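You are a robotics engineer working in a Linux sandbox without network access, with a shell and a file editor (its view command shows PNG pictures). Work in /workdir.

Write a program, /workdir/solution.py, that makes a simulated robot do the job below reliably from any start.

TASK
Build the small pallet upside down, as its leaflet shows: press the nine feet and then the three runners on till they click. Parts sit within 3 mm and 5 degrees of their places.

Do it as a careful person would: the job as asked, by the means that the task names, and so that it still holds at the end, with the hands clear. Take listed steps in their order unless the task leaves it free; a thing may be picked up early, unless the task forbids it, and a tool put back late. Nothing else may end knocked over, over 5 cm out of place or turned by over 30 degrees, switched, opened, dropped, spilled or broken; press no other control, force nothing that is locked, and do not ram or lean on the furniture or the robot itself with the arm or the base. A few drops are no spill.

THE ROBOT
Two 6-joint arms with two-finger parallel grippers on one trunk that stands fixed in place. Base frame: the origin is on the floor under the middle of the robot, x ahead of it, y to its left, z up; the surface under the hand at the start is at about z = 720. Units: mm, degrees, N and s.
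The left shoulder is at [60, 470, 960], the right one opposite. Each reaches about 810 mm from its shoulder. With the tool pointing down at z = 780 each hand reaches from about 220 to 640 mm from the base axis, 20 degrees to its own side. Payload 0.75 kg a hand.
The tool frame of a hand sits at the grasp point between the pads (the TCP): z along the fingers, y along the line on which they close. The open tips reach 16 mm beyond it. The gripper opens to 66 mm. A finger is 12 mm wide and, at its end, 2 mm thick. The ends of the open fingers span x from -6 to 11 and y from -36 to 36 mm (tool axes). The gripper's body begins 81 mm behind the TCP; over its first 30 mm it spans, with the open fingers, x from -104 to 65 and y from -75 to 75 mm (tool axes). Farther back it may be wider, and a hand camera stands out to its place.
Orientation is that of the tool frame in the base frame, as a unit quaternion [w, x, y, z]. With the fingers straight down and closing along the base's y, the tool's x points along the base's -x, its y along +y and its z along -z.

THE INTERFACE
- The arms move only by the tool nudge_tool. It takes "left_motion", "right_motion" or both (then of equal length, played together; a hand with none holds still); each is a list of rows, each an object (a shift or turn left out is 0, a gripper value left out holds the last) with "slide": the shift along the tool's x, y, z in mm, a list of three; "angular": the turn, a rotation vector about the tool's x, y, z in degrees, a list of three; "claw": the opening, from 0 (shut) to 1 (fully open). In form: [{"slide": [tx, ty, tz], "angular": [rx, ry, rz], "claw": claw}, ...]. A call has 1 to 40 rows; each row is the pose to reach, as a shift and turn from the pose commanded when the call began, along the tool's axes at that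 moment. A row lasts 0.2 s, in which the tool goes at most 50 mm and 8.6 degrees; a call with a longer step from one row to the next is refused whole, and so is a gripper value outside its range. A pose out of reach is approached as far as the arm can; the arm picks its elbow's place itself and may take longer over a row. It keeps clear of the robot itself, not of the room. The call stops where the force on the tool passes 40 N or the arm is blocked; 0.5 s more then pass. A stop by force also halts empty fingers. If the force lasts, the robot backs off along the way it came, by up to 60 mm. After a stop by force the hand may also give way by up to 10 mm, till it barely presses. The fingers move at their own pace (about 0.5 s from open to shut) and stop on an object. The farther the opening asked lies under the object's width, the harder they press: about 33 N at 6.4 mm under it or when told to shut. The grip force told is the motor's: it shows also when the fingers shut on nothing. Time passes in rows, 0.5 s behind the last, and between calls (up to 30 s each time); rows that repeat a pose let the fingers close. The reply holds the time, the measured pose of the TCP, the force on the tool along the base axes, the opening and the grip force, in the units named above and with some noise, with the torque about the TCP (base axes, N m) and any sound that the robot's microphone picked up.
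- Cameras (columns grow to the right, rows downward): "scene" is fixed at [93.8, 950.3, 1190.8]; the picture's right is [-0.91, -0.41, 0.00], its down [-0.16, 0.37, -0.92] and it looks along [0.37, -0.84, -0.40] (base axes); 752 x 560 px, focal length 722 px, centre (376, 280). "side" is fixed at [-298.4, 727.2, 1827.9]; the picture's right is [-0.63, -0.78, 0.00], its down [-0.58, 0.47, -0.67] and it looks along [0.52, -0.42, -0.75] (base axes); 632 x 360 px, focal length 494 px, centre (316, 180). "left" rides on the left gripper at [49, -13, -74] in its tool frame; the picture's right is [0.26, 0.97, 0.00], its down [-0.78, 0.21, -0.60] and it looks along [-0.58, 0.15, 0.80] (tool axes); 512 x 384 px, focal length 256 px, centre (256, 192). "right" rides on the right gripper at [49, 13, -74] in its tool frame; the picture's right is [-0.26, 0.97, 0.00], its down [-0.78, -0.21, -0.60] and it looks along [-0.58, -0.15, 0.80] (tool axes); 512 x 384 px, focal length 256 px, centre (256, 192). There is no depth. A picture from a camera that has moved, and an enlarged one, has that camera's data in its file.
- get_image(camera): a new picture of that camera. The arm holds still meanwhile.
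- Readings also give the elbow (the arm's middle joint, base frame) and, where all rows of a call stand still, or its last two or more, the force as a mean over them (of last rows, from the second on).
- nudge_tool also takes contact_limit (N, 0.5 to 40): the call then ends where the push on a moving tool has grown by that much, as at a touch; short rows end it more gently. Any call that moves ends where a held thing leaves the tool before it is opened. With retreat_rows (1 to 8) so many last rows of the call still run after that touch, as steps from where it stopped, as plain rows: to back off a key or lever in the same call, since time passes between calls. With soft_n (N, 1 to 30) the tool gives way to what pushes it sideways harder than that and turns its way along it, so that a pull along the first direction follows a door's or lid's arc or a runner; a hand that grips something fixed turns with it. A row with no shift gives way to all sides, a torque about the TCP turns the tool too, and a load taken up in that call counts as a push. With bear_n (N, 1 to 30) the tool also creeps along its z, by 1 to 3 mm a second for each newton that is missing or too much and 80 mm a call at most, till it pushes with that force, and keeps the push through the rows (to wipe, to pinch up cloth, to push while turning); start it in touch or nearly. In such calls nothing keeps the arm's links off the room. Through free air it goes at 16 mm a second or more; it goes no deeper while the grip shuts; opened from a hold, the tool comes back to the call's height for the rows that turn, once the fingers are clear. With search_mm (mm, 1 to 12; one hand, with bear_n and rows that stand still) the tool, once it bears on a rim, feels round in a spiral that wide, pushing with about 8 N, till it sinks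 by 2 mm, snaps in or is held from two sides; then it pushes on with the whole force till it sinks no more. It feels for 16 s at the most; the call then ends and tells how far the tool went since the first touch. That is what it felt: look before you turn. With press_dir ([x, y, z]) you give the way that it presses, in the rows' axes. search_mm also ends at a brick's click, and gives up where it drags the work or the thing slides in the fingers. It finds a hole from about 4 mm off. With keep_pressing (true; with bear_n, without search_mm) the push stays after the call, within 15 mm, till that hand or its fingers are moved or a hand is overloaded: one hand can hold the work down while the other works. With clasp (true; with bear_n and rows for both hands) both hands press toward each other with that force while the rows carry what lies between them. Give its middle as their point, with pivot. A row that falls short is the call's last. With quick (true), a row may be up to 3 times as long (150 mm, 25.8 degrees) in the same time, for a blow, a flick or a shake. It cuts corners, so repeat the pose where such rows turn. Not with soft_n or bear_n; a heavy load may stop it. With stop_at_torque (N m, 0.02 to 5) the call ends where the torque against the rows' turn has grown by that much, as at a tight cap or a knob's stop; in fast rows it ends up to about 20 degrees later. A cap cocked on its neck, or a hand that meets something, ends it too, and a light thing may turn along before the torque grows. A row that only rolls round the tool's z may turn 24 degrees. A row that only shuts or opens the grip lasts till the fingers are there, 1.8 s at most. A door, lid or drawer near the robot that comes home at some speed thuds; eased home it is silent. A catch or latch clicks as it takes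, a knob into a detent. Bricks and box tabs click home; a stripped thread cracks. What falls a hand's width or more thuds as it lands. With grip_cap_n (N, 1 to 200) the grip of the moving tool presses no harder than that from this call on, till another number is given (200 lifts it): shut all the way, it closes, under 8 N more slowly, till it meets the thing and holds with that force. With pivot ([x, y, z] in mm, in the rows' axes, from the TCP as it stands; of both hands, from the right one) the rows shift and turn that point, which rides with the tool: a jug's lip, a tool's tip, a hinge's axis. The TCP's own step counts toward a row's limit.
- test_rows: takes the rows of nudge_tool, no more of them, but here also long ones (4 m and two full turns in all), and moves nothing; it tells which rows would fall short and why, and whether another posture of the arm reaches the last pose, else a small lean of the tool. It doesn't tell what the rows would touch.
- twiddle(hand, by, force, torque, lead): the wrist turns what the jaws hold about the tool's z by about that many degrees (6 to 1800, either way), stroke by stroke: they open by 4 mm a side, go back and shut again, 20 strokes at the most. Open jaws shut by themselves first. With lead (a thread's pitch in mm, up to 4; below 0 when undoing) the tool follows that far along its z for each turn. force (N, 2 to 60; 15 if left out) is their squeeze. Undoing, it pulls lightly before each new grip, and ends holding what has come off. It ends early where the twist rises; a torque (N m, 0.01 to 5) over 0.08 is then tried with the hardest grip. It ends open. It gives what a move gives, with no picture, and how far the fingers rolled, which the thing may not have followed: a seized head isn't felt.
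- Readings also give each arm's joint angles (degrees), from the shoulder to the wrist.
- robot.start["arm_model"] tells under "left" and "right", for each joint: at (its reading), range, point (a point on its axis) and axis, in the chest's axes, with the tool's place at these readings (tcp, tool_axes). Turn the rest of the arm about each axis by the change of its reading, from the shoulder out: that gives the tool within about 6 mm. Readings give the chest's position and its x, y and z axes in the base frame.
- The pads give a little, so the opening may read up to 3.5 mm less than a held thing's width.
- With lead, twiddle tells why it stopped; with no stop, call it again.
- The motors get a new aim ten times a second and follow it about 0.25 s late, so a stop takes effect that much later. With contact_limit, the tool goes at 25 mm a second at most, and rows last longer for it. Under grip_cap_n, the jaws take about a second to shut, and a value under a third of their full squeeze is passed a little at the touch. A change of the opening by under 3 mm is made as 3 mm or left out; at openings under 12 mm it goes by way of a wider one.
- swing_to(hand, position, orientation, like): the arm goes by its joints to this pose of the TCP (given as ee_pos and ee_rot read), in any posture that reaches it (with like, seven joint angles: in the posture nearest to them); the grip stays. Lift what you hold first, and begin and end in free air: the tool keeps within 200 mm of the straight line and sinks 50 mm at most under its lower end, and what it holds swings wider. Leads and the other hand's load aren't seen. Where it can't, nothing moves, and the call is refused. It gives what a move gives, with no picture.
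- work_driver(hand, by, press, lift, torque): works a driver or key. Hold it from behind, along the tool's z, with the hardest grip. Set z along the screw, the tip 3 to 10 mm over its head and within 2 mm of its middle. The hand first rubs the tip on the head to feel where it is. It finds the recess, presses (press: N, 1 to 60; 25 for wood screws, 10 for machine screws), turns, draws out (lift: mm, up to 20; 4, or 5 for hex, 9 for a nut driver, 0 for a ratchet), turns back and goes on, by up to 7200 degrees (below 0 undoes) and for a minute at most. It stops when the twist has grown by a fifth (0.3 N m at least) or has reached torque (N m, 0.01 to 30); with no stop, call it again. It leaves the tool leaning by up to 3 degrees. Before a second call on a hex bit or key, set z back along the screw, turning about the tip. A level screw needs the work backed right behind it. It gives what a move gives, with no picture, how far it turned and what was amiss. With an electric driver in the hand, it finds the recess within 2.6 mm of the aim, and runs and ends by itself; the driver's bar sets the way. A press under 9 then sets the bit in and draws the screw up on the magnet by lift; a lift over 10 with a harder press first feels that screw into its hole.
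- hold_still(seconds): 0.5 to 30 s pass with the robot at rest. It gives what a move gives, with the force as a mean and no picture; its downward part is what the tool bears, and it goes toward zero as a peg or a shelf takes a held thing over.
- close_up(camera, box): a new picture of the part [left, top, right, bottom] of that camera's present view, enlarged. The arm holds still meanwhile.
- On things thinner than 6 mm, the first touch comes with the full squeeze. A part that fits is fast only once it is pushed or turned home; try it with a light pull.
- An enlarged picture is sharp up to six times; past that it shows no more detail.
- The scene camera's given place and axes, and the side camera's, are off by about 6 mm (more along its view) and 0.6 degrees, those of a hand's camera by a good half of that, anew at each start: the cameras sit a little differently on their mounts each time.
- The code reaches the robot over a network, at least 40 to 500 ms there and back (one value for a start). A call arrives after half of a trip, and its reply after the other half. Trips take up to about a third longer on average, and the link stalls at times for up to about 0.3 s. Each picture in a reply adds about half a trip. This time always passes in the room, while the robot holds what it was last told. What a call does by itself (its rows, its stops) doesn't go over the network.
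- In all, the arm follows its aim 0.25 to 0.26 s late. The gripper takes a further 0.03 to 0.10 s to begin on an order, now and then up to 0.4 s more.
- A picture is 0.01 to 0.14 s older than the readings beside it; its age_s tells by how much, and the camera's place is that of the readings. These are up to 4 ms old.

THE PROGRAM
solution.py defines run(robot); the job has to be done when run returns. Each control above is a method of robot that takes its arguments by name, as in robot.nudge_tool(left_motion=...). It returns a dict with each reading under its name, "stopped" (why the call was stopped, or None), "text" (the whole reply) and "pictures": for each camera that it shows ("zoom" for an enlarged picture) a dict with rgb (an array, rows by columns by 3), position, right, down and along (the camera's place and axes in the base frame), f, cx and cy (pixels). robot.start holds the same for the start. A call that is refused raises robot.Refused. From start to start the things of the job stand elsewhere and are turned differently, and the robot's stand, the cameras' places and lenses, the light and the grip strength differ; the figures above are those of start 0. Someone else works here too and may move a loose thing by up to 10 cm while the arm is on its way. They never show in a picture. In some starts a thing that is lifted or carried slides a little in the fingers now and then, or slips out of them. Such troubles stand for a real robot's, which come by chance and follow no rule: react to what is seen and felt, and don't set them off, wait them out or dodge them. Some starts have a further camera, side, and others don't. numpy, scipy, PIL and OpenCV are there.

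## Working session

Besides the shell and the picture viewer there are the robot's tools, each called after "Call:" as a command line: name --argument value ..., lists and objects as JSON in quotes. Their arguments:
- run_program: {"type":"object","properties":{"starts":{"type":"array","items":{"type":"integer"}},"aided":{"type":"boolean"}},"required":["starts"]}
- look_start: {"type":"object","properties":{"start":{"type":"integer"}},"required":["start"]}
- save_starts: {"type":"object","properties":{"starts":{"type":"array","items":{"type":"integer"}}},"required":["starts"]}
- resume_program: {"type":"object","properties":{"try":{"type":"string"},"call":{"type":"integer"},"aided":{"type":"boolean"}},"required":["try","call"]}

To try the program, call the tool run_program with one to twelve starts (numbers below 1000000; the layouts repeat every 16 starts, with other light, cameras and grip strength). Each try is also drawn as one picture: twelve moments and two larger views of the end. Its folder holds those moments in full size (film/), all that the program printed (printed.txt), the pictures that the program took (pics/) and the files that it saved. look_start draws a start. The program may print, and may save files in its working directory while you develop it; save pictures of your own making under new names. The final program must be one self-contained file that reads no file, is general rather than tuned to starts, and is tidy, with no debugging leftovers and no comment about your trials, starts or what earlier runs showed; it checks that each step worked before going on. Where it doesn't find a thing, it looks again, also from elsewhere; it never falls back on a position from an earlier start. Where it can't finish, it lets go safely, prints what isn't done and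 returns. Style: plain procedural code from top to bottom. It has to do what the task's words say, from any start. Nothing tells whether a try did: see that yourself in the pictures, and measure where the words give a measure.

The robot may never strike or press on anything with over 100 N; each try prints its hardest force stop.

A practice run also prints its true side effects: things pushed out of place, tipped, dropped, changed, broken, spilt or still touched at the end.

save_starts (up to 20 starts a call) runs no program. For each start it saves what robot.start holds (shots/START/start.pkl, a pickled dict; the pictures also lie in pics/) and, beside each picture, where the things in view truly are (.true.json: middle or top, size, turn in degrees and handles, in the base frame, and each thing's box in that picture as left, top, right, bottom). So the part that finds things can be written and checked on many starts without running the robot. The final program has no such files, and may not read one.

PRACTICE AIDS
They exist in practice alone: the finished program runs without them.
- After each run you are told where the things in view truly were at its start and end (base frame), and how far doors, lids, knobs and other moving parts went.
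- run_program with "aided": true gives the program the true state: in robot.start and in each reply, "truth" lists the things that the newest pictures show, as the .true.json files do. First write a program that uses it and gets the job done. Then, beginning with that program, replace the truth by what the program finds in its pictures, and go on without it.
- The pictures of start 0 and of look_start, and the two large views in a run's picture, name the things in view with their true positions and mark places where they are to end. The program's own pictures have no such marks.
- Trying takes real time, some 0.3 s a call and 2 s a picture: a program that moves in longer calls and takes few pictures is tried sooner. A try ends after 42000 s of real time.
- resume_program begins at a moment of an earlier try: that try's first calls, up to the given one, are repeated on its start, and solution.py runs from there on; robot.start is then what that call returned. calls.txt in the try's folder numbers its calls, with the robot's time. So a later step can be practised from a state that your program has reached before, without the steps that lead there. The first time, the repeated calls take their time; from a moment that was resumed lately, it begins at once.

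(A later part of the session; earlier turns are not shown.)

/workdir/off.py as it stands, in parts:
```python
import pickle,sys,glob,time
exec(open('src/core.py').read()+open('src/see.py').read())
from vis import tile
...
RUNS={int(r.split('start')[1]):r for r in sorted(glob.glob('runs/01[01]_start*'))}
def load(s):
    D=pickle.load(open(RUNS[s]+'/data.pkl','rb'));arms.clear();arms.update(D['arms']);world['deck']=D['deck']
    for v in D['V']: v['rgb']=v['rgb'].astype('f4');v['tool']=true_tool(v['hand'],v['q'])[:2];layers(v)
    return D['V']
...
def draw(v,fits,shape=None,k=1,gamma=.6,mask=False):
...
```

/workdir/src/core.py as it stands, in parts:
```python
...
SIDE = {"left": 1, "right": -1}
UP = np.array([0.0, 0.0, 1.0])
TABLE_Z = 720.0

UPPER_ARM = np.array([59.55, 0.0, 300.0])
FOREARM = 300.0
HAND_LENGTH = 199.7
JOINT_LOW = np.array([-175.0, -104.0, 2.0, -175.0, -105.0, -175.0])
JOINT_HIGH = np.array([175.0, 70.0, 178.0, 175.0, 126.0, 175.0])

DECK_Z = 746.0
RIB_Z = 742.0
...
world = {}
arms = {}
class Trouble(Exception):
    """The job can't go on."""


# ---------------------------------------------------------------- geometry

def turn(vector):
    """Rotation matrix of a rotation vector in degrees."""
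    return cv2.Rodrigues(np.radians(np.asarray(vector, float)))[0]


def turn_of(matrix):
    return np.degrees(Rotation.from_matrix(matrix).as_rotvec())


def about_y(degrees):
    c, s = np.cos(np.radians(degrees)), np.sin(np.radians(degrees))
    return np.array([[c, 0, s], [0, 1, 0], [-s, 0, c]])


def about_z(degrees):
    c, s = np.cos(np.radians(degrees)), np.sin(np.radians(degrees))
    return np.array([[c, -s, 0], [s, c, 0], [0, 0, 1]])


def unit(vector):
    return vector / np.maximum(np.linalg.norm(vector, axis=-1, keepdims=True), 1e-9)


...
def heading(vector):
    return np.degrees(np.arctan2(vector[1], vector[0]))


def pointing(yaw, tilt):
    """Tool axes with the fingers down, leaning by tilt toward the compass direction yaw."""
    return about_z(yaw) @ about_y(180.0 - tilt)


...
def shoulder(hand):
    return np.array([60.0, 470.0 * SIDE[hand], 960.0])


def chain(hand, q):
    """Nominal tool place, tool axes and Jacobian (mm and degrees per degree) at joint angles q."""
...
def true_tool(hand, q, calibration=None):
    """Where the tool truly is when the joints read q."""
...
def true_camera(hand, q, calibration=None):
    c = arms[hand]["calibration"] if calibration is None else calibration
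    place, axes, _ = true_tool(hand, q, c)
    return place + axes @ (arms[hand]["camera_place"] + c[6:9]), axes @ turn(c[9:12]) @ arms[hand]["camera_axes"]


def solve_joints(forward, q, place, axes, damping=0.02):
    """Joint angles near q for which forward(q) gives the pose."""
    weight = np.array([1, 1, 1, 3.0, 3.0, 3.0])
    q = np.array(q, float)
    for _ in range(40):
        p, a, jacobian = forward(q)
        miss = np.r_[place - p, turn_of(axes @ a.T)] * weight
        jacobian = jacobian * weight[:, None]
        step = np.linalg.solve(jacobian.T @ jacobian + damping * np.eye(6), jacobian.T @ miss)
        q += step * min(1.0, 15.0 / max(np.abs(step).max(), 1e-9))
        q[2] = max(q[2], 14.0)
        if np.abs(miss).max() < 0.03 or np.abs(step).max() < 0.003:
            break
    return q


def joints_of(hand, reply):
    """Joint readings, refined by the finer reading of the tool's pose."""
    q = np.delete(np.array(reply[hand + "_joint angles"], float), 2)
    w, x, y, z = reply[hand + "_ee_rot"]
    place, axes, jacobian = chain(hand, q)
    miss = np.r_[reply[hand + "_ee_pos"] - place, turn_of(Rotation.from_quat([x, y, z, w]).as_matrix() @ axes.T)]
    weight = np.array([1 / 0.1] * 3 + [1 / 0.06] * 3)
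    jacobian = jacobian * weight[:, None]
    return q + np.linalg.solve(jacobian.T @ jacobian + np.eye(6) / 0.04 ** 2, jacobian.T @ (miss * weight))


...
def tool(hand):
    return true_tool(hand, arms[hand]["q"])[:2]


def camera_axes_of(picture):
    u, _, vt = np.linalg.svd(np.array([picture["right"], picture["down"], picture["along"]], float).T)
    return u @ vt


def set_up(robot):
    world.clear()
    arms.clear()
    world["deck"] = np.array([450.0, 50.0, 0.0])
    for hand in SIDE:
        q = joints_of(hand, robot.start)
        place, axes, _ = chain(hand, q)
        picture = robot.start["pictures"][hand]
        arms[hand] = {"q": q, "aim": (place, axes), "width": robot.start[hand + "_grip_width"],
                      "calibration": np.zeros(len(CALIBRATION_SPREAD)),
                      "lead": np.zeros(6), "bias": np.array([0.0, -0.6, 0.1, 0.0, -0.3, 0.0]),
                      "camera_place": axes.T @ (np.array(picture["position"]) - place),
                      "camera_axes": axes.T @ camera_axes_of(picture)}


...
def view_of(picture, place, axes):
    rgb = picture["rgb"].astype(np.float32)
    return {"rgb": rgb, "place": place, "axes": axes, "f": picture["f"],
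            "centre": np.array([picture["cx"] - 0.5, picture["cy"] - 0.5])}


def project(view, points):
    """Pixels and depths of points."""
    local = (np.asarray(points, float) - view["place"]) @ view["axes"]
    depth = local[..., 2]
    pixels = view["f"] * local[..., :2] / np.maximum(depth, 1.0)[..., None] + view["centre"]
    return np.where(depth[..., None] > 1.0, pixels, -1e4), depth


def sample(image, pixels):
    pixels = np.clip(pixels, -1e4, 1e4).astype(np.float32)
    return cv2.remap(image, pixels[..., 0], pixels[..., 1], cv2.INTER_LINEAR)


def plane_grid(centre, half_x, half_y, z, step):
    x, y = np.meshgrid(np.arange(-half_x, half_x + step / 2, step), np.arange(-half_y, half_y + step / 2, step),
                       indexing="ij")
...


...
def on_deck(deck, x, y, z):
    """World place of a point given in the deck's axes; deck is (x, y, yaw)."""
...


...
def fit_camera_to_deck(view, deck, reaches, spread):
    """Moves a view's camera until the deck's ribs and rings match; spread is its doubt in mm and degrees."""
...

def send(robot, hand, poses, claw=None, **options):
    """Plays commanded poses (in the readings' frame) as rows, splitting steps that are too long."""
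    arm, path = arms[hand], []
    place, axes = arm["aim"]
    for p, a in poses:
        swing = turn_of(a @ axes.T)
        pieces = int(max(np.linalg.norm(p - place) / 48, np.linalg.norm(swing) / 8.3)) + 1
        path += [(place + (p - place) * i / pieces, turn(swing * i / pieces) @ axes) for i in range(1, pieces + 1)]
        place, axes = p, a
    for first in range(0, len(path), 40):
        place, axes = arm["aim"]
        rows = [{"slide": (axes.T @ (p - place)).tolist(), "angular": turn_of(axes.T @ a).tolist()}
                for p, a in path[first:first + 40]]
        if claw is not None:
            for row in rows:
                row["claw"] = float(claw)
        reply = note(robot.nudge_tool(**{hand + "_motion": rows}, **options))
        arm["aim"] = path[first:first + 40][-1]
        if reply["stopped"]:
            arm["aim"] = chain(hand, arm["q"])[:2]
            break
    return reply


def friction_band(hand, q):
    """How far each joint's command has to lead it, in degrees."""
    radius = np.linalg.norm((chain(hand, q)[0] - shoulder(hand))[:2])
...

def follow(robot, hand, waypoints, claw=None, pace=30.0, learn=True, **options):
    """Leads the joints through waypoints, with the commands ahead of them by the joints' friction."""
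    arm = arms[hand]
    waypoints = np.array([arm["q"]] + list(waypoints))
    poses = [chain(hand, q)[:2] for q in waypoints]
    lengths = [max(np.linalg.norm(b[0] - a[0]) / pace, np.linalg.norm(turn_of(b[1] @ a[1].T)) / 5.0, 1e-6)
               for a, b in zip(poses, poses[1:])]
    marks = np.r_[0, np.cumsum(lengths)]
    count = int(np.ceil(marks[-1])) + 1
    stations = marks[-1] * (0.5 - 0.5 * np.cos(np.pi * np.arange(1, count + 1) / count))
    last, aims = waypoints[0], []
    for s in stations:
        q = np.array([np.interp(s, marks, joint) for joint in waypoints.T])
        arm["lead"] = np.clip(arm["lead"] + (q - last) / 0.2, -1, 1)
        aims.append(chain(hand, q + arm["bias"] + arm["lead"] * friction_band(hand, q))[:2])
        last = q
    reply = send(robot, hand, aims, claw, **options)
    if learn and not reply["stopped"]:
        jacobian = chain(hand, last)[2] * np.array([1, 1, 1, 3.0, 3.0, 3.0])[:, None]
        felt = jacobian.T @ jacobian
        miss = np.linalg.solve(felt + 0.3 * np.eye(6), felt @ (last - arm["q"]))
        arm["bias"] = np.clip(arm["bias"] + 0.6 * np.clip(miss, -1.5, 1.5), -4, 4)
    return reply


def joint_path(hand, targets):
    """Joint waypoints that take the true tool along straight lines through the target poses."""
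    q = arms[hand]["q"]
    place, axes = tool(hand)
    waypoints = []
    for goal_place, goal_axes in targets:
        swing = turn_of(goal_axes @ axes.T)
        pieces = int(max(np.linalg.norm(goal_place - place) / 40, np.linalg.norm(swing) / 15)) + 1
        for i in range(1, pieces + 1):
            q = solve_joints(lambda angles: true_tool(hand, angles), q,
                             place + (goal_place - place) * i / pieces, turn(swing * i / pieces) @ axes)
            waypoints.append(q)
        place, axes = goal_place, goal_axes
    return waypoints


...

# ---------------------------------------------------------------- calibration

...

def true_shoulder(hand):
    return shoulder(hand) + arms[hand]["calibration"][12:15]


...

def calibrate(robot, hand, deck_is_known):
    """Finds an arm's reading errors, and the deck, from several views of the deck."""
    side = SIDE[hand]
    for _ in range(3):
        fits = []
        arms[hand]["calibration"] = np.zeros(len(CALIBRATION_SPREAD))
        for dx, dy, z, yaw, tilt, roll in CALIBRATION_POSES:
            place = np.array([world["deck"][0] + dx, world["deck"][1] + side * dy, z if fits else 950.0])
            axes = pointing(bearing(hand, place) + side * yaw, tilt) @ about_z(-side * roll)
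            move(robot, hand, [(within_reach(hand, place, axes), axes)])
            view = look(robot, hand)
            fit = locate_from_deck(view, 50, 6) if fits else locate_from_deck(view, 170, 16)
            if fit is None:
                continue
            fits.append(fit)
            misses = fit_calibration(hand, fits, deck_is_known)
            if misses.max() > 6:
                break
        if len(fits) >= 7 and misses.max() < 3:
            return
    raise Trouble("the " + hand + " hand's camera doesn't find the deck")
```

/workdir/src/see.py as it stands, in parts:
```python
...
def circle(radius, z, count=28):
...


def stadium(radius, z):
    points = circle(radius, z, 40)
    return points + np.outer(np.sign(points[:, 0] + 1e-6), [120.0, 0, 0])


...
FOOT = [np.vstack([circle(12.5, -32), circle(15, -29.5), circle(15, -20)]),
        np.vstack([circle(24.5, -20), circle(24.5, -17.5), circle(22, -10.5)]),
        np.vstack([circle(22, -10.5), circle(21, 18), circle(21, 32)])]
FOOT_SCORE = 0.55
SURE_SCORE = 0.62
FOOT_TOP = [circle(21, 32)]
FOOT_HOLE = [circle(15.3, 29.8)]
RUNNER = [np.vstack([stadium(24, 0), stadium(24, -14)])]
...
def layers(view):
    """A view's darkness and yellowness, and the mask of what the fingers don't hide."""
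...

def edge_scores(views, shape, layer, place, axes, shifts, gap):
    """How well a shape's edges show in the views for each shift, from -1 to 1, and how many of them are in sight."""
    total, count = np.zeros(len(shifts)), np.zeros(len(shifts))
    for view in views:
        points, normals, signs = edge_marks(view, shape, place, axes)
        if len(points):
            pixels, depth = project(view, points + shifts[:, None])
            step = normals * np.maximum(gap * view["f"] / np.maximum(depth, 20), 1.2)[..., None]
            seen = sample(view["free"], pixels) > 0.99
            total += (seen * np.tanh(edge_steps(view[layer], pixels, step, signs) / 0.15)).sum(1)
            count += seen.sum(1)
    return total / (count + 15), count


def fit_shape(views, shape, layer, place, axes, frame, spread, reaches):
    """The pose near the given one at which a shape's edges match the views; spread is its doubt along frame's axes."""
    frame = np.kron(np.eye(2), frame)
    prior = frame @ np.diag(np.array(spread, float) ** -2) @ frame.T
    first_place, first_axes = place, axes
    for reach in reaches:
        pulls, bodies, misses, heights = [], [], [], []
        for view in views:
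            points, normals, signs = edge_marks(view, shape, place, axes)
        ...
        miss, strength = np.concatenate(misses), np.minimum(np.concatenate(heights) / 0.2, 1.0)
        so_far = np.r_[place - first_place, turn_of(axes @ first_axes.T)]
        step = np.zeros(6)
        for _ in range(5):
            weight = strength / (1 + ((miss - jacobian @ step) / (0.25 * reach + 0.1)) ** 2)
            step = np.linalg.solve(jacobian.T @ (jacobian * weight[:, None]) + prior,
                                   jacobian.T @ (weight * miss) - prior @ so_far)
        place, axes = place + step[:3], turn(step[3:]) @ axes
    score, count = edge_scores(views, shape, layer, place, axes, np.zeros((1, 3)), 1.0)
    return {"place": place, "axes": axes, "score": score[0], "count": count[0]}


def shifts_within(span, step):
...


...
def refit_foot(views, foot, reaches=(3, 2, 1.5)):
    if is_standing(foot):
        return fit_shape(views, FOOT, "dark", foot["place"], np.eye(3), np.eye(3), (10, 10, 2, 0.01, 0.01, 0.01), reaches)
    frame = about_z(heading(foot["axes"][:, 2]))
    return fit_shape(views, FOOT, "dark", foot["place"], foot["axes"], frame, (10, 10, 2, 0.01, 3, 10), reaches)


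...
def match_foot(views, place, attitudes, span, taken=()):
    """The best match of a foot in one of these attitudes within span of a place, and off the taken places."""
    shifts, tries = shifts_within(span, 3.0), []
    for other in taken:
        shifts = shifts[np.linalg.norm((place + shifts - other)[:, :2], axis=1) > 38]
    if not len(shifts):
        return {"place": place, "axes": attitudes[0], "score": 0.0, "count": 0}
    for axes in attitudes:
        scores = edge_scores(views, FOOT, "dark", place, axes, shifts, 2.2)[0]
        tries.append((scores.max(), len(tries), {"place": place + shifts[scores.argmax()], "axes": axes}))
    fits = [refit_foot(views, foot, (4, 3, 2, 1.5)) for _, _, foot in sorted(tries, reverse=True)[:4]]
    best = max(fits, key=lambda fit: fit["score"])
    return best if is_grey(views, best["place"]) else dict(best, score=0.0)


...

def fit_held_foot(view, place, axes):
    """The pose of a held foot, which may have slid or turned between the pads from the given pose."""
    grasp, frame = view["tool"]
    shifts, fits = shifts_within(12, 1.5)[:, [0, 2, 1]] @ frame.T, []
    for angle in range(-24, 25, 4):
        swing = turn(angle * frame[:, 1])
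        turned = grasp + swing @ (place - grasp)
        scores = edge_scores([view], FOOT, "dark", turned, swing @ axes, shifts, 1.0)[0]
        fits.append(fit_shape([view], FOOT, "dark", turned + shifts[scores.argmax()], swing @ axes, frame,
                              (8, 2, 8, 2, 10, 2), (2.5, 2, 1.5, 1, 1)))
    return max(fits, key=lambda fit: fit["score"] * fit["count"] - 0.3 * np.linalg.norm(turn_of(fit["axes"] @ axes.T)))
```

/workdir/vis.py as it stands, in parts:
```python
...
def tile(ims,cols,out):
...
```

```bash
cd /workdir && python - <<'EOF'
s=open('src/core.py').read()
s=s.replace('''TABLE_Z = 720.0
''','''TABLE_Z = 720.0
TRAY_Z = 724.0
CARRY_Z = 885.0
''')
s=s.replace('''JOINT_HIGH = np.array([175.0, 70.0, 178.0, 175.0, 126.0, 175.0])
''','''JOINT_HIGH = np.array([175.0, 70.0, 178.0, 175.0, 126.0, 175.0])
JOINT_STIFFNESS = np.array([100.0, 265.0, 260.0, 100.0, 300.0, 100.0])
''')
s=s.replace('''    """The job can't go on."""

''','''    """The job can't go on."""


class Mishap(Exception):
    """A step went wrong and can be tried again after a new look."""

''')
s=s.replace('''def joints_of(hand, reply):''','''def joints_for(hand, place, axes):
    """Joint readings, with the wrist bent downward, that put the tool close to a pose."""
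    c, sign = arms[hand]["calibration"], -SIDE[hand]
    lean = turn([c[15], c[16], 0.0])
    axes = lean.T @ axes
    wrist = lean.T @ (place - true_shoulder(hand)) - HAND_LENGTH * axes[:, 2]
    upper, crook = np.linalg.norm(UPPER_ARM), np.arctan2(UPPER_ARM[0], UPPER_ARM[2])
    bend = np.arccos(np.clip((wrist @ wrist - upper ** 2 - FOREARM ** 2) / (2 * upper * FOREARM), -1, 0.99))
    rise = np.arctan2(np.hypot(*wrist[:2]), wrist[2]) - np.arctan2(FOREARM * np.sin(bend), upper + FOREARM * np.cos(bend))
    local = (about_z(heading(wrist)) @ about_y(np.degrees(rise + bend))).T @ axes
    return np.array([sign * heading(wrist), np.degrees(rise - crook), np.degrees(bend + crook),
                     sign * heading(local[:, 2]), np.degrees(np.arccos(np.clip(local[2, 2], -1, 1))),
                     sign * heading(local[2] * [-1, 1, 1])]) - c[:6]


def true_shoulder(hand):
    return shoulder(hand) + arms[hand]["calibration"][12:15]


def bearing(hand, place):
    """The compass direction in which a place lies from a hand's shoulder."""
    return heading(place - true_shoulder(hand))


def reach_of(hand, place, axes):
    return np.linalg.norm(place - HAND_LENGTH * axes[:, 2] - true_shoulder(hand))


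def within_reach(hand, place, axes, limit=580.0):
    """The place, drawn toward the shoulder if the wrist could not get there."""
    toward = unit((true_shoulder(hand) - place + HAND_LENGTH * axes[:, 2]) * [1, 1, 0])
    return place + toward * max(0.0, reach_of(hand, place, axes) - limit)


def joints_of(hand, reply):''')
i=s.rindex('def true_shoulder'); j=s.index('def calibrate(')
s=s[:i]+s[j:]
s=s.replace('''arms[hand] = {"q": q, "aim": (place, axes), "width": robot.start[hand + "_grip_width"],''','''arms[hand] = {"q": q, "aim": (place, axes), "width": robot.start[hand + "_grip_width"], "load": None,''')
s=s.replace('''    world["deck"] = np.array([450.0, 50.0, 0.0])
''','''    world.update(deck=np.array([450.0, 50.0, 0.0]), feet=[], runners=[], fitted=[], bench=[])
''')
s=s.replace('''        if reply["stopped"]:
            arm["aim"] = chain(hand, arm["q"])[:2]
            break
    return reply
''','''        if reply["stopped"]:
            arm["aim"] = chain(hand, arm["q"])[:2]
            break
    if arm["load"] and (arm["width"] < 20 or "left the tool" in reply["text"]):
        arm["load"] = None
        raise Mishap("a part slipped from the " + hand + " hand")
    return reply
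''')
s=s.replace('''def follow(robot, hand, waypoints, claw=None, pace=30.0, learn=True, **options):''','''def follow(robot, hand, waypoints, claw=None, pace=30.0, learn=True):''')
s=s.replace('''    reply = send(robot, hand, aims, claw, **options)
    if learn and not reply["stopped"]:
''','''    if send(robot, hand, aims, claw)["stopped"]:
        raise Mishap("the " + hand + " arm was stopped on its way")
    if learn:
''')
s=s.replace('''        arm["bias"] = np.clip(arm["bias"] + 0.6 * np.clip(miss, -1.5, 1.5), -4, 4)
    return reply
''','''        arm["bias"] = np.clip(arm["bias"] + 0.6 * np.clip(miss, -1.5, 1.5), -4, 4)
''')
s=s.replace("def send(robot, hand, poses, claw=None, **options):","def send(robot, hand, poses, claw=None):").replace('''rows}, **options))''','''rows}))''')
i=s.index('def joint_path'); j=s.index('# ---------------------------------------------------------------- calibration')
s=s[:i]+'''def joint_path(hand, q, targets):
    """Joint waypoints from q on that take the true tool along straight lines through the target poses."""
    place, axes, _ = true_tool(hand, q)
    waypoints = []
    for goal_place, goal_axes in targets:
        swing = turn_of(goal_axes @ axes.T)
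        pieces = int(max(np.linalg.norm(goal_place - place) / 25, np.linalg.norm(swing) / 15)) + 1
        for i in range(1, pieces + 1):
            q = solve_joints(hand, q, place + (goal_place - place) * i / pieces, turn(swing * i / pieces) @ axes)
            waypoints.append(q)
        place, axes = goal_place, goal_axes
    return waypoints


def move(robot, hand, place, axes, pace=30.0, learn=True):
    follow(robot, hand, joint_path(hand, arms[hand]["q"], [(place, axes)]), None, pace, learn)


def settle(robot, hand, place, axes, tolerance):
    """Moves slowly to a nearby pose, and once or twice more if the arm comes to rest beside it."""
    for _ in range(3):
        move(robot, hand, place, axes, 15.0)
        if np.linalg.norm((tool(hand)[0] - place) * [1, 1, 0.6]) < tolerance:
            break


def overhead(hand, place, axes):
    return within_reach(hand, np.r_[place[:2], max(place[2], CARRY_Z)], axes, 588.0)


def travel(robot, hand, place, axes, claw=None):
    """Goes up, straight across with the wrist's joints turning evenly, and down to a pose."""
    here, attitude = tool(hand)
    here, there = overhead(hand, here, attitude), overhead(hand, place, axes)
    waypoints = joint_path(hand, arms[hand]["q"], [(here, attitude)])
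    first, last = waypoints[-1], solve_joints(hand, joints_for(hand, there, axes), there, axes)
    pieces = int(max(np.linalg.norm(there - here) / 30, np.abs(last - first).max() / 6)) + 1
    for share in np.arange(1, pieces + 1) / pieces:
        q = first + share * (last - first)
        for _ in range(4):
            p, _, jacobian = true_tool(hand, q)
            jacobian = jacobian[:3, :3]
            q[:3] += np.linalg.solve(jacobian.T @ jacobian + 0.5 * np.eye(3), jacobian.T @ (here + share * (there - here) - p))
        waypoints.append(q)
    follow(robot, hand, waypoints + joint_path(hand, last, [(place, axes)]), claw)


def set_claw(robot, hand, claw):
    send(robot, hand, [arms[hand]["aim"]] * 3, claw)


def look(robot, hand):
    """A view from a hand's camera at rest, with its calibrated pose."""
    arm = arms[hand]
    weight = np.array([1 / 0.1] * 3 + [1 / 0.02] * 3)
    for _ in range(3):
        picture = robot.get_image(camera=hand)["pictures"][hand]
        axes = camera_axes_of(picture) @ arm["camera_axes"].T
        place = np.array(picture["position"]) - axes @ arm["camera_place"]
        p, a, jacobian = chain(hand, arm["q"])
        jacobian = jacobian * weight[:, None]
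        miss = np.r_[place - p, turn_of(axes @ a.T)] * weight
        arm["q"] = arm["q"] + np.linalg.solve(jacobian.T @ jacobian + np.eye(6) / 0.5 ** 2, jacobian.T @ miss)
        if np.abs(miss).max() < 15:
            break
    view = view_of(picture, *true_camera(hand, arm["q"]))
    view.update(q=arm["q"].copy(), tool=tool(hand), width=arm["width"])
    return layers(view)


def park(robot, hand):
    rest = np.array([300.0, 400.0 * SIDE[hand], 990.0])
    if np.linalg.norm(tool(hand)[0] - rest) > 50:
        travel(robot, hand, rest, pointing(-15.0 * SIDE[hand], 0))


'''+s[j:]
s=s.replace("move(robot, hand, [(within_reach(hand, place, axes), axes)])","move(robot, hand, within_reach(hand, place, axes), axes)")
s=s.replace('''def solve_joints(forward, q, place, axes, damping=0.02):
    """Joint angles near q for which forward(q) gives the pose."""''','''def solve_joints(hand, q, place, axes):
    """Joint readings near q at which the tool truly has a pose."""''').replace("p, a, jacobian = forward(q)","p, a, jacobian = true_tool(hand, q)").replace("+ damping * np.eye(6)","+ 0.02 * np.eye(6)")
open('src/core.py','w').write(s)

s=open('src/see.py').read()
s=s.replace('''    return {"place": place, "axes": axes, "score": score[0], "count": count[0]}''','''    return {"shape": shape, "place": place, "axes": axes, "score": score[0]}''')
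s=s.replace('''{"place": place, "axes": attitudes[0], "score": 0.0, "count": 0}''','''{"shape": FOOT, "place": place, "axes": attitudes[0], "score": 0.0}''')
s=s.replace('''def edge_scores(views, shape, layer, place, axes, shifts, gap):
    """How well a shape's edges show in the views for each shift, from -1 to 1, and how many of them are in sight."""''','''def layer_of(view, shape):
    return view["dark" if shape is FOOT else "yellow"]


def edge_scores(views, shape, place, axes, shifts, gap):
    """How well a shape's edges show in the views for each shift, from -1 to 1."""''')
s=s.replace("view[layer]","layer_of(view, shape)").replace("return total / (count + 15), count","return total / (count + 15)")
s=s.replace("def fit_shape(views, shape, layer,","def fit_shape(views, shape,").replace("score, count = edge_scores(views, shape, layer,","score = edge_scores(views, shape,")
s=s.replace('FOOT, "dark", ','FOOT, ').replace("shifts, 2.2)[0]","shifts, 2.2)")
i=s.index('def fit_held_foot')
s=s[:i]+'''# ---------------------------------------------------------------- finding runners

def refit_runner(views, runner, reaches=(6, 4, 3, 2, 1.5)):
    frame = about_z(heading(runner["axes"][:, 0]))
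    return fit_shape(views, RUNNER, runner["place"], runner["axes"], frame, (15, 15, 0.3, 0.1, 0.05, 5), reaches)


def find_runners(views, centre, half_x, half_y):
    """All runners that the views show in an area."""
    step, found = 4.0, []
    cells = plane_grid((0, 0), 160, 160, 0.0, step)
    for height in (749.0, 770.0, 815.0):
        grid = plane_grid(centre, half_x, half_y, height, step)
        total, count = np.zeros(grid.shape[:2], np.float32), np.zeros(grid.shape[:2], np.float32)
        for view in views:
            pixels = project(view, grid)[0]
            weight = sample(view["free"], pixels) * unit(view["place"] - grid)[..., 2].astype(np.float32) ** 4
            total += weight * np.clip(sample(view["yellow"], pixels) / 0.4, 0, 1)
            count += weight
        yaws, maps = np.arange(-90, 90, 4), []
        for yaw in yaws:
            local = np.abs(cells @ about_z(yaw))
            beyond = np.hypot(np.maximum(local[..., 0] - 120, 0), local[..., 1]) - 24
            inside, border = beyond < 0, (beyond > 4) & (beyond < 16)
            maps.append(cv2.filter2D(total / (count + 0.01), -1, (inside / inside.sum() - border / border.sum()).astype(np.float32),
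                                     borderType=cv2.BORDER_CONSTANT))
        best = np.max(maps, 0)
        for i, j in zip(*np.nonzero((best >= cv2.dilate(best, np.ones((11, 11), np.uint8))) & (best > 0.35))):
            axes = about_z(yaws[np.argmax([scores[i, j] for scores in maps])])
            found.append(fit_shape(views, RUNNER, grid[i, j], axes, axes, (30, 15, 15, 3, 3, 6), (12, 10, 8, 6, 4, 3, 2, 1.5)))
    runners = []
    for runner in sorted(found, key=lambda runner: -runner["score"]):
        if runner["score"] > RUNNER_SCORE and all(abs((runner["place"] - other["place"]) @ other["axes"][:, 1]) > 35
                                                  for other in runners):
            runners.append(runner)
    return runners


# ---------------------------------------------------------------- looking while holding a part

def fit_load(view, load):
    """The pose in the tool's axes of a held part, which may have slid or turned between the pads."""
    grasp, frame = view["tool"]
    shape, fits = load["shape"], []
    if shape is FOOT:
        shifts, angles, spread = shifts_within(12, 1.5)[:, [0, 2, 1]], range(-24, 25, 4), (8, 2, 8, 2, 10, 2)
    else:
        shifts, angles, spread = np.outer(np.arange(-4, 15), load["axes"][:, 2] * -1), range(-12, 13, 3), (1, 1.5, 1, 1, 8, 2)
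    for angle in angles:
        place, axes = grasp + frame @ about_y(angle) @ load["place"], frame @ about_y(angle) @ load["axes"]
        scores = edge_scores([view], shape, place, axes, shifts @ frame.T, 1.0)
        fit = fit_shape([view], shape, place + frame @ shifts[scores.argmax()], axes, frame, spread, (2.5, 2, 1.5, 1, 1))
        fits.append(dict(fit, place=frame.T @ (fit["place"] - grasp), axes=frame.T @ fit["axes"]))
    return max(fits, key=lambda fit: fit["score"] - 0.005 * np.linalg.norm(
        np.r_[fit["place"] - load["place"], turn_of(fit["axes"] @ load["axes"].T)]))


def follow_deck(view, x, y):
    """Renews the deck's pose from a view, truest around its point (x, y); tells whether the deck was in its place."""
    deck = world["deck"]
    fit = fit_camera_to_deck(view, deck, (9, 6, 4, 2.5, 2), (6, 0.7))
    if fit["matches"] < 35 or fit["share"] < 0.55:
        return False
    swing = view["axes"] @ fit["axes"].T
    seen = view["place"] + swing @ (on_deck(deck, x, y, DECK_Z) - fit["place"])
    yaw = deck[2] + turn_of(swing)[2]
    world["deck"] = np.r_[(seen - about_z(yaw) @ [x, y, 0.0])[:2], yaw]
    return True
'''
s=s.replace("SURE_SCORE = 0.62\n","SURE_SCORE = 0.62\nRUNNER_SCORE = 0.5\n")
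open('src/see.py','w').write(s)
EOF
cat > t8.py <<'EOF'
exec(open('off.py').read())
for s in RUNS:
    V=load(s);t0=time.time();d=world['deck']
    R=find_runners(V[9:11],d[:2]+[0,-350],260,220);T=[t for t in V[9]['truth'] if t['name']=='pallet runner'];line=[]
    for r in R:
        t=min(T,key=lambda t:np.linalg.norm(t['w']-r['place']))
        line.append(f"{r['place']-t['w']-[0,0,13]} {turn_of(r['axes'])[:2]} {r['score']:.2f}")
    print(s,f'{time.time()-t0:.1f}s',*line)
    q=V[3]['q'];p,a,_=true_tool('left',q);assert np.abs(joints_for('left',p,a)-q).max()<1,(q,joints_for('left',p,a))
    q=V[9]['q'];p,a,_=true_tool('right',q);assert np.abs(joints_for('right',p,a)-q).max()<1,(q,joints_for('right',p,a))
for n in ['r0_over','r1_relay']:
    v=pickle.load(open(f'runs/008_start8/{n}.pkl','rb'));v['rgb']=v['rgb'].astype('f4');layers(v);p,R=v['tool']
    for k in range(3):
        L=dict(shape=RUNNER,place=R.T@np.array([0 if n[1]=='0' else 40,0,1.-3*k]),axes=R.T@about_z(-1)@about_y(2*k));f=fit_load(v,L)
        print(n,R@f['place'],turn_of(R@f['axes']),f['score'])
EOF
python t8.py
```

```text
1 0.3s [0.34 0.28 1.6 ] [-1.88 -0.05] 0.95 [ 1.2  -1.68  1.86] [ 9.79 -0.23] 0.95 [-0.24  1.79  3.16] [-12.38   0.84] 0.93
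12 0.4s [-1.42  0.13  2.04] [-2.21  0.12] 0.94 [-3.17 -1.82  2.04] [ 9.31 -0.43] 0.94 [-1.15  1.61  2.89] [-12.2    0.37] 0.92
0 0.3s [0.56 0.89 1.86] [-5.03  0.02] 0.95 [ 1.54 -0.2   5.28] [2.38 1.08] 0.92 [-0.21  1.78  4.77] [-10.91  -0.25] 0.91
10 0.3s [-2.38 -0.4   2.23] [-0.6   0.17] 0.94 [-1.89  1.46  4.17] [-9.55  1.25] 0.92 [-2.31 -0.85  4.75] [5.16 0.69] 0.92
11 0.3s [-0.01  0.97  1.81] [-5.91 -0.3 ] 0.95 [ 1.62 -0.51  4.6 ] [4.7  1.52] 0.94 [ 0.34 -0.22  5.02] [-1.92  1.1 ] 0.91
14 0.3s [-0.98 -0.45  1.98] [ 1.49 -0.01] 0.94 [-2.16 -1.78  2.75] [10.28 -0.44] 0.94 [-1.51  1.91  3.26] [-13.71  -0.02] 0.92
15 0.3s [-4.23  0.33  2.79] [3.9 0.1] 0.95 [-5.37 -1.05  1.49] [ 8.26 -0.51] 0.94 [-2.89  1.14  5.2 ] [-1.78  1.28] 0.89
4 0.3s [ 0.19 -1.58  3.14] [4.63 1.04] 0.95 [ 0.45 -1.91  1.86] [6.28 0.51] 0.95 [-0.18 -1.72  3.12] [10.85  0.89] 0.93
5 0.3s [-0.5   1.62  1.85] [-4.3   0.06] 0.95 [-0.41 -0.52  1.78] [ 8.95 -0.47] 0.94 [-0.89  2.57  4.51] [-12.32   0.1 ] 0.92
6 0.3s [-1.41  1.31  1.76] [-6.64 -0.13] 0.96 [-1.55 -1.33  1.48] [ 3.85 -0.31] 0.95 [-0.26  0.71  5.93] [-1.34  1.61] 0.82
7 0.3s [-2.87  0.45  1.86] [-3.43  0.06] 0.95 [-2.98 -1.62  2.83] [9.68 0.08] 0.94 [-2.29  0.05  4.51] [-0.85 -1.31] 0.90
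9 0.3s [1.16 0.2  2.16] [-3.38  0.12] 0.94 [ 1.6  -1.6   2.26] [10.08  0.36] 0.94 [0.54 1.08 4.45] [-12.43  -0.12] 0.92
r0_over [-0.1   2.62 -7.72] [ 0.36 -5.48 -2.03] 0.39680438808062646
r0_over [ 0.3   0.15 -4.88] [-0.1  -9.33 -0.47] 0.3240407545680844
r0_over [ 1.1   0.67 -3.83] [ 0.03 -7.21 -0.93] 0.28958786843054857
r1_relay [39.95 -1.25  4.76] [ 0.26 -0.83 -1.49] 0.6394891286782624
r1_relay [40.19 -1.55  4.32] [ 0.11 -0.9  -1.53] 0.6789839014316322
r1_relay [40.57 -1.91  3.73] [-0.16 -1.1  -1.34] 0.6872773766671337
```

```bash
cd /workdir && python - <<'EOF'
s=open('src/see.py').read()
s=s.replace('''    points = circle(radius, z, 40)
    return points + np.outer(np.sign(points[:, 0] + 1e-6), [120.0, 0, 0])
''','''    ends = circle(radius, z, 40)
    sides = [[x, y, z] for x in np.arange(-110.0, 111.0, 10.0) for y in (-radius, radius)]
    return np.vstack([ends + np.outer(np.sign(ends[:, 0] + 1e-6), [120.0, 0, 0]), sides])
''')
open('src/see.py','w').write(s)
EOF
cat > t8.py <<'EOF'
exec(open('off.py').read())
ims=[]
for n in ['r0_over','r1_relay']:
    v=pickle.load(open(f'runs/008_start8/{n}.pkl','rb'));v['rgb']=v['rgb'].astype('f4');layers(v);p,R=v['tool']
    for k in range(3):
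        L=dict(shape=RUNNER,place=R.T@np.array([0 if n[1]=='0' else 40,0,1.-3*k]),axes=R.T@about_z(-1)@about_y(2*k));f=fit_load(v,L)
        print(n,R@f['place'],turn_of(R@f['axes']),f['score'])
    ims.append(draw(v,[dict(place=p+R@f['place'],axes=R@f['axes'])],RUNNER,2,mask=False))
V=load(0);d=world['deck'];R=find_runners(V[9:11],d[:2]+[0,-350],260,220)
ims.append(draw(V[9],[dict(place=np.r_[r['place'][:2],750],axes=about_z(heading(r['axes'][:,0]))) for r in R],RUNNER,2))
ims.append(cv2.resize((np.clip(V[9]['yellow'],0,1)*255).astype('u1'),None,fx=2,fy=2))
tile(ims,2,'v/a.png')
EOF
python t8.py
```

```text
r0_over [ 0.04 -0.19  1.42] [ 0.1  -1.65 -0.26] 0.7301696298232916
r0_over [ 0.3  -0.26  1.34] [ 0.16 -1.65 -0.29] 0.7338171031238466
r0_over [ 0.56 -0.56  0.2 ] [-0.2  -2.08 -0.19] 0.7275285295999542
r1_relay [39.94 -1.72  4.45] [ 0.41 -0.93 -1.72] 0.7072509345849799
r1_relay [40.14 -1.91  4.16] [ 0.17 -0.94 -1.84] 0.721583718560789
r1_relay [40.6  -1.89  3.89] [ 0.03 -0.97 -1.67] 0.7219449528830686
```

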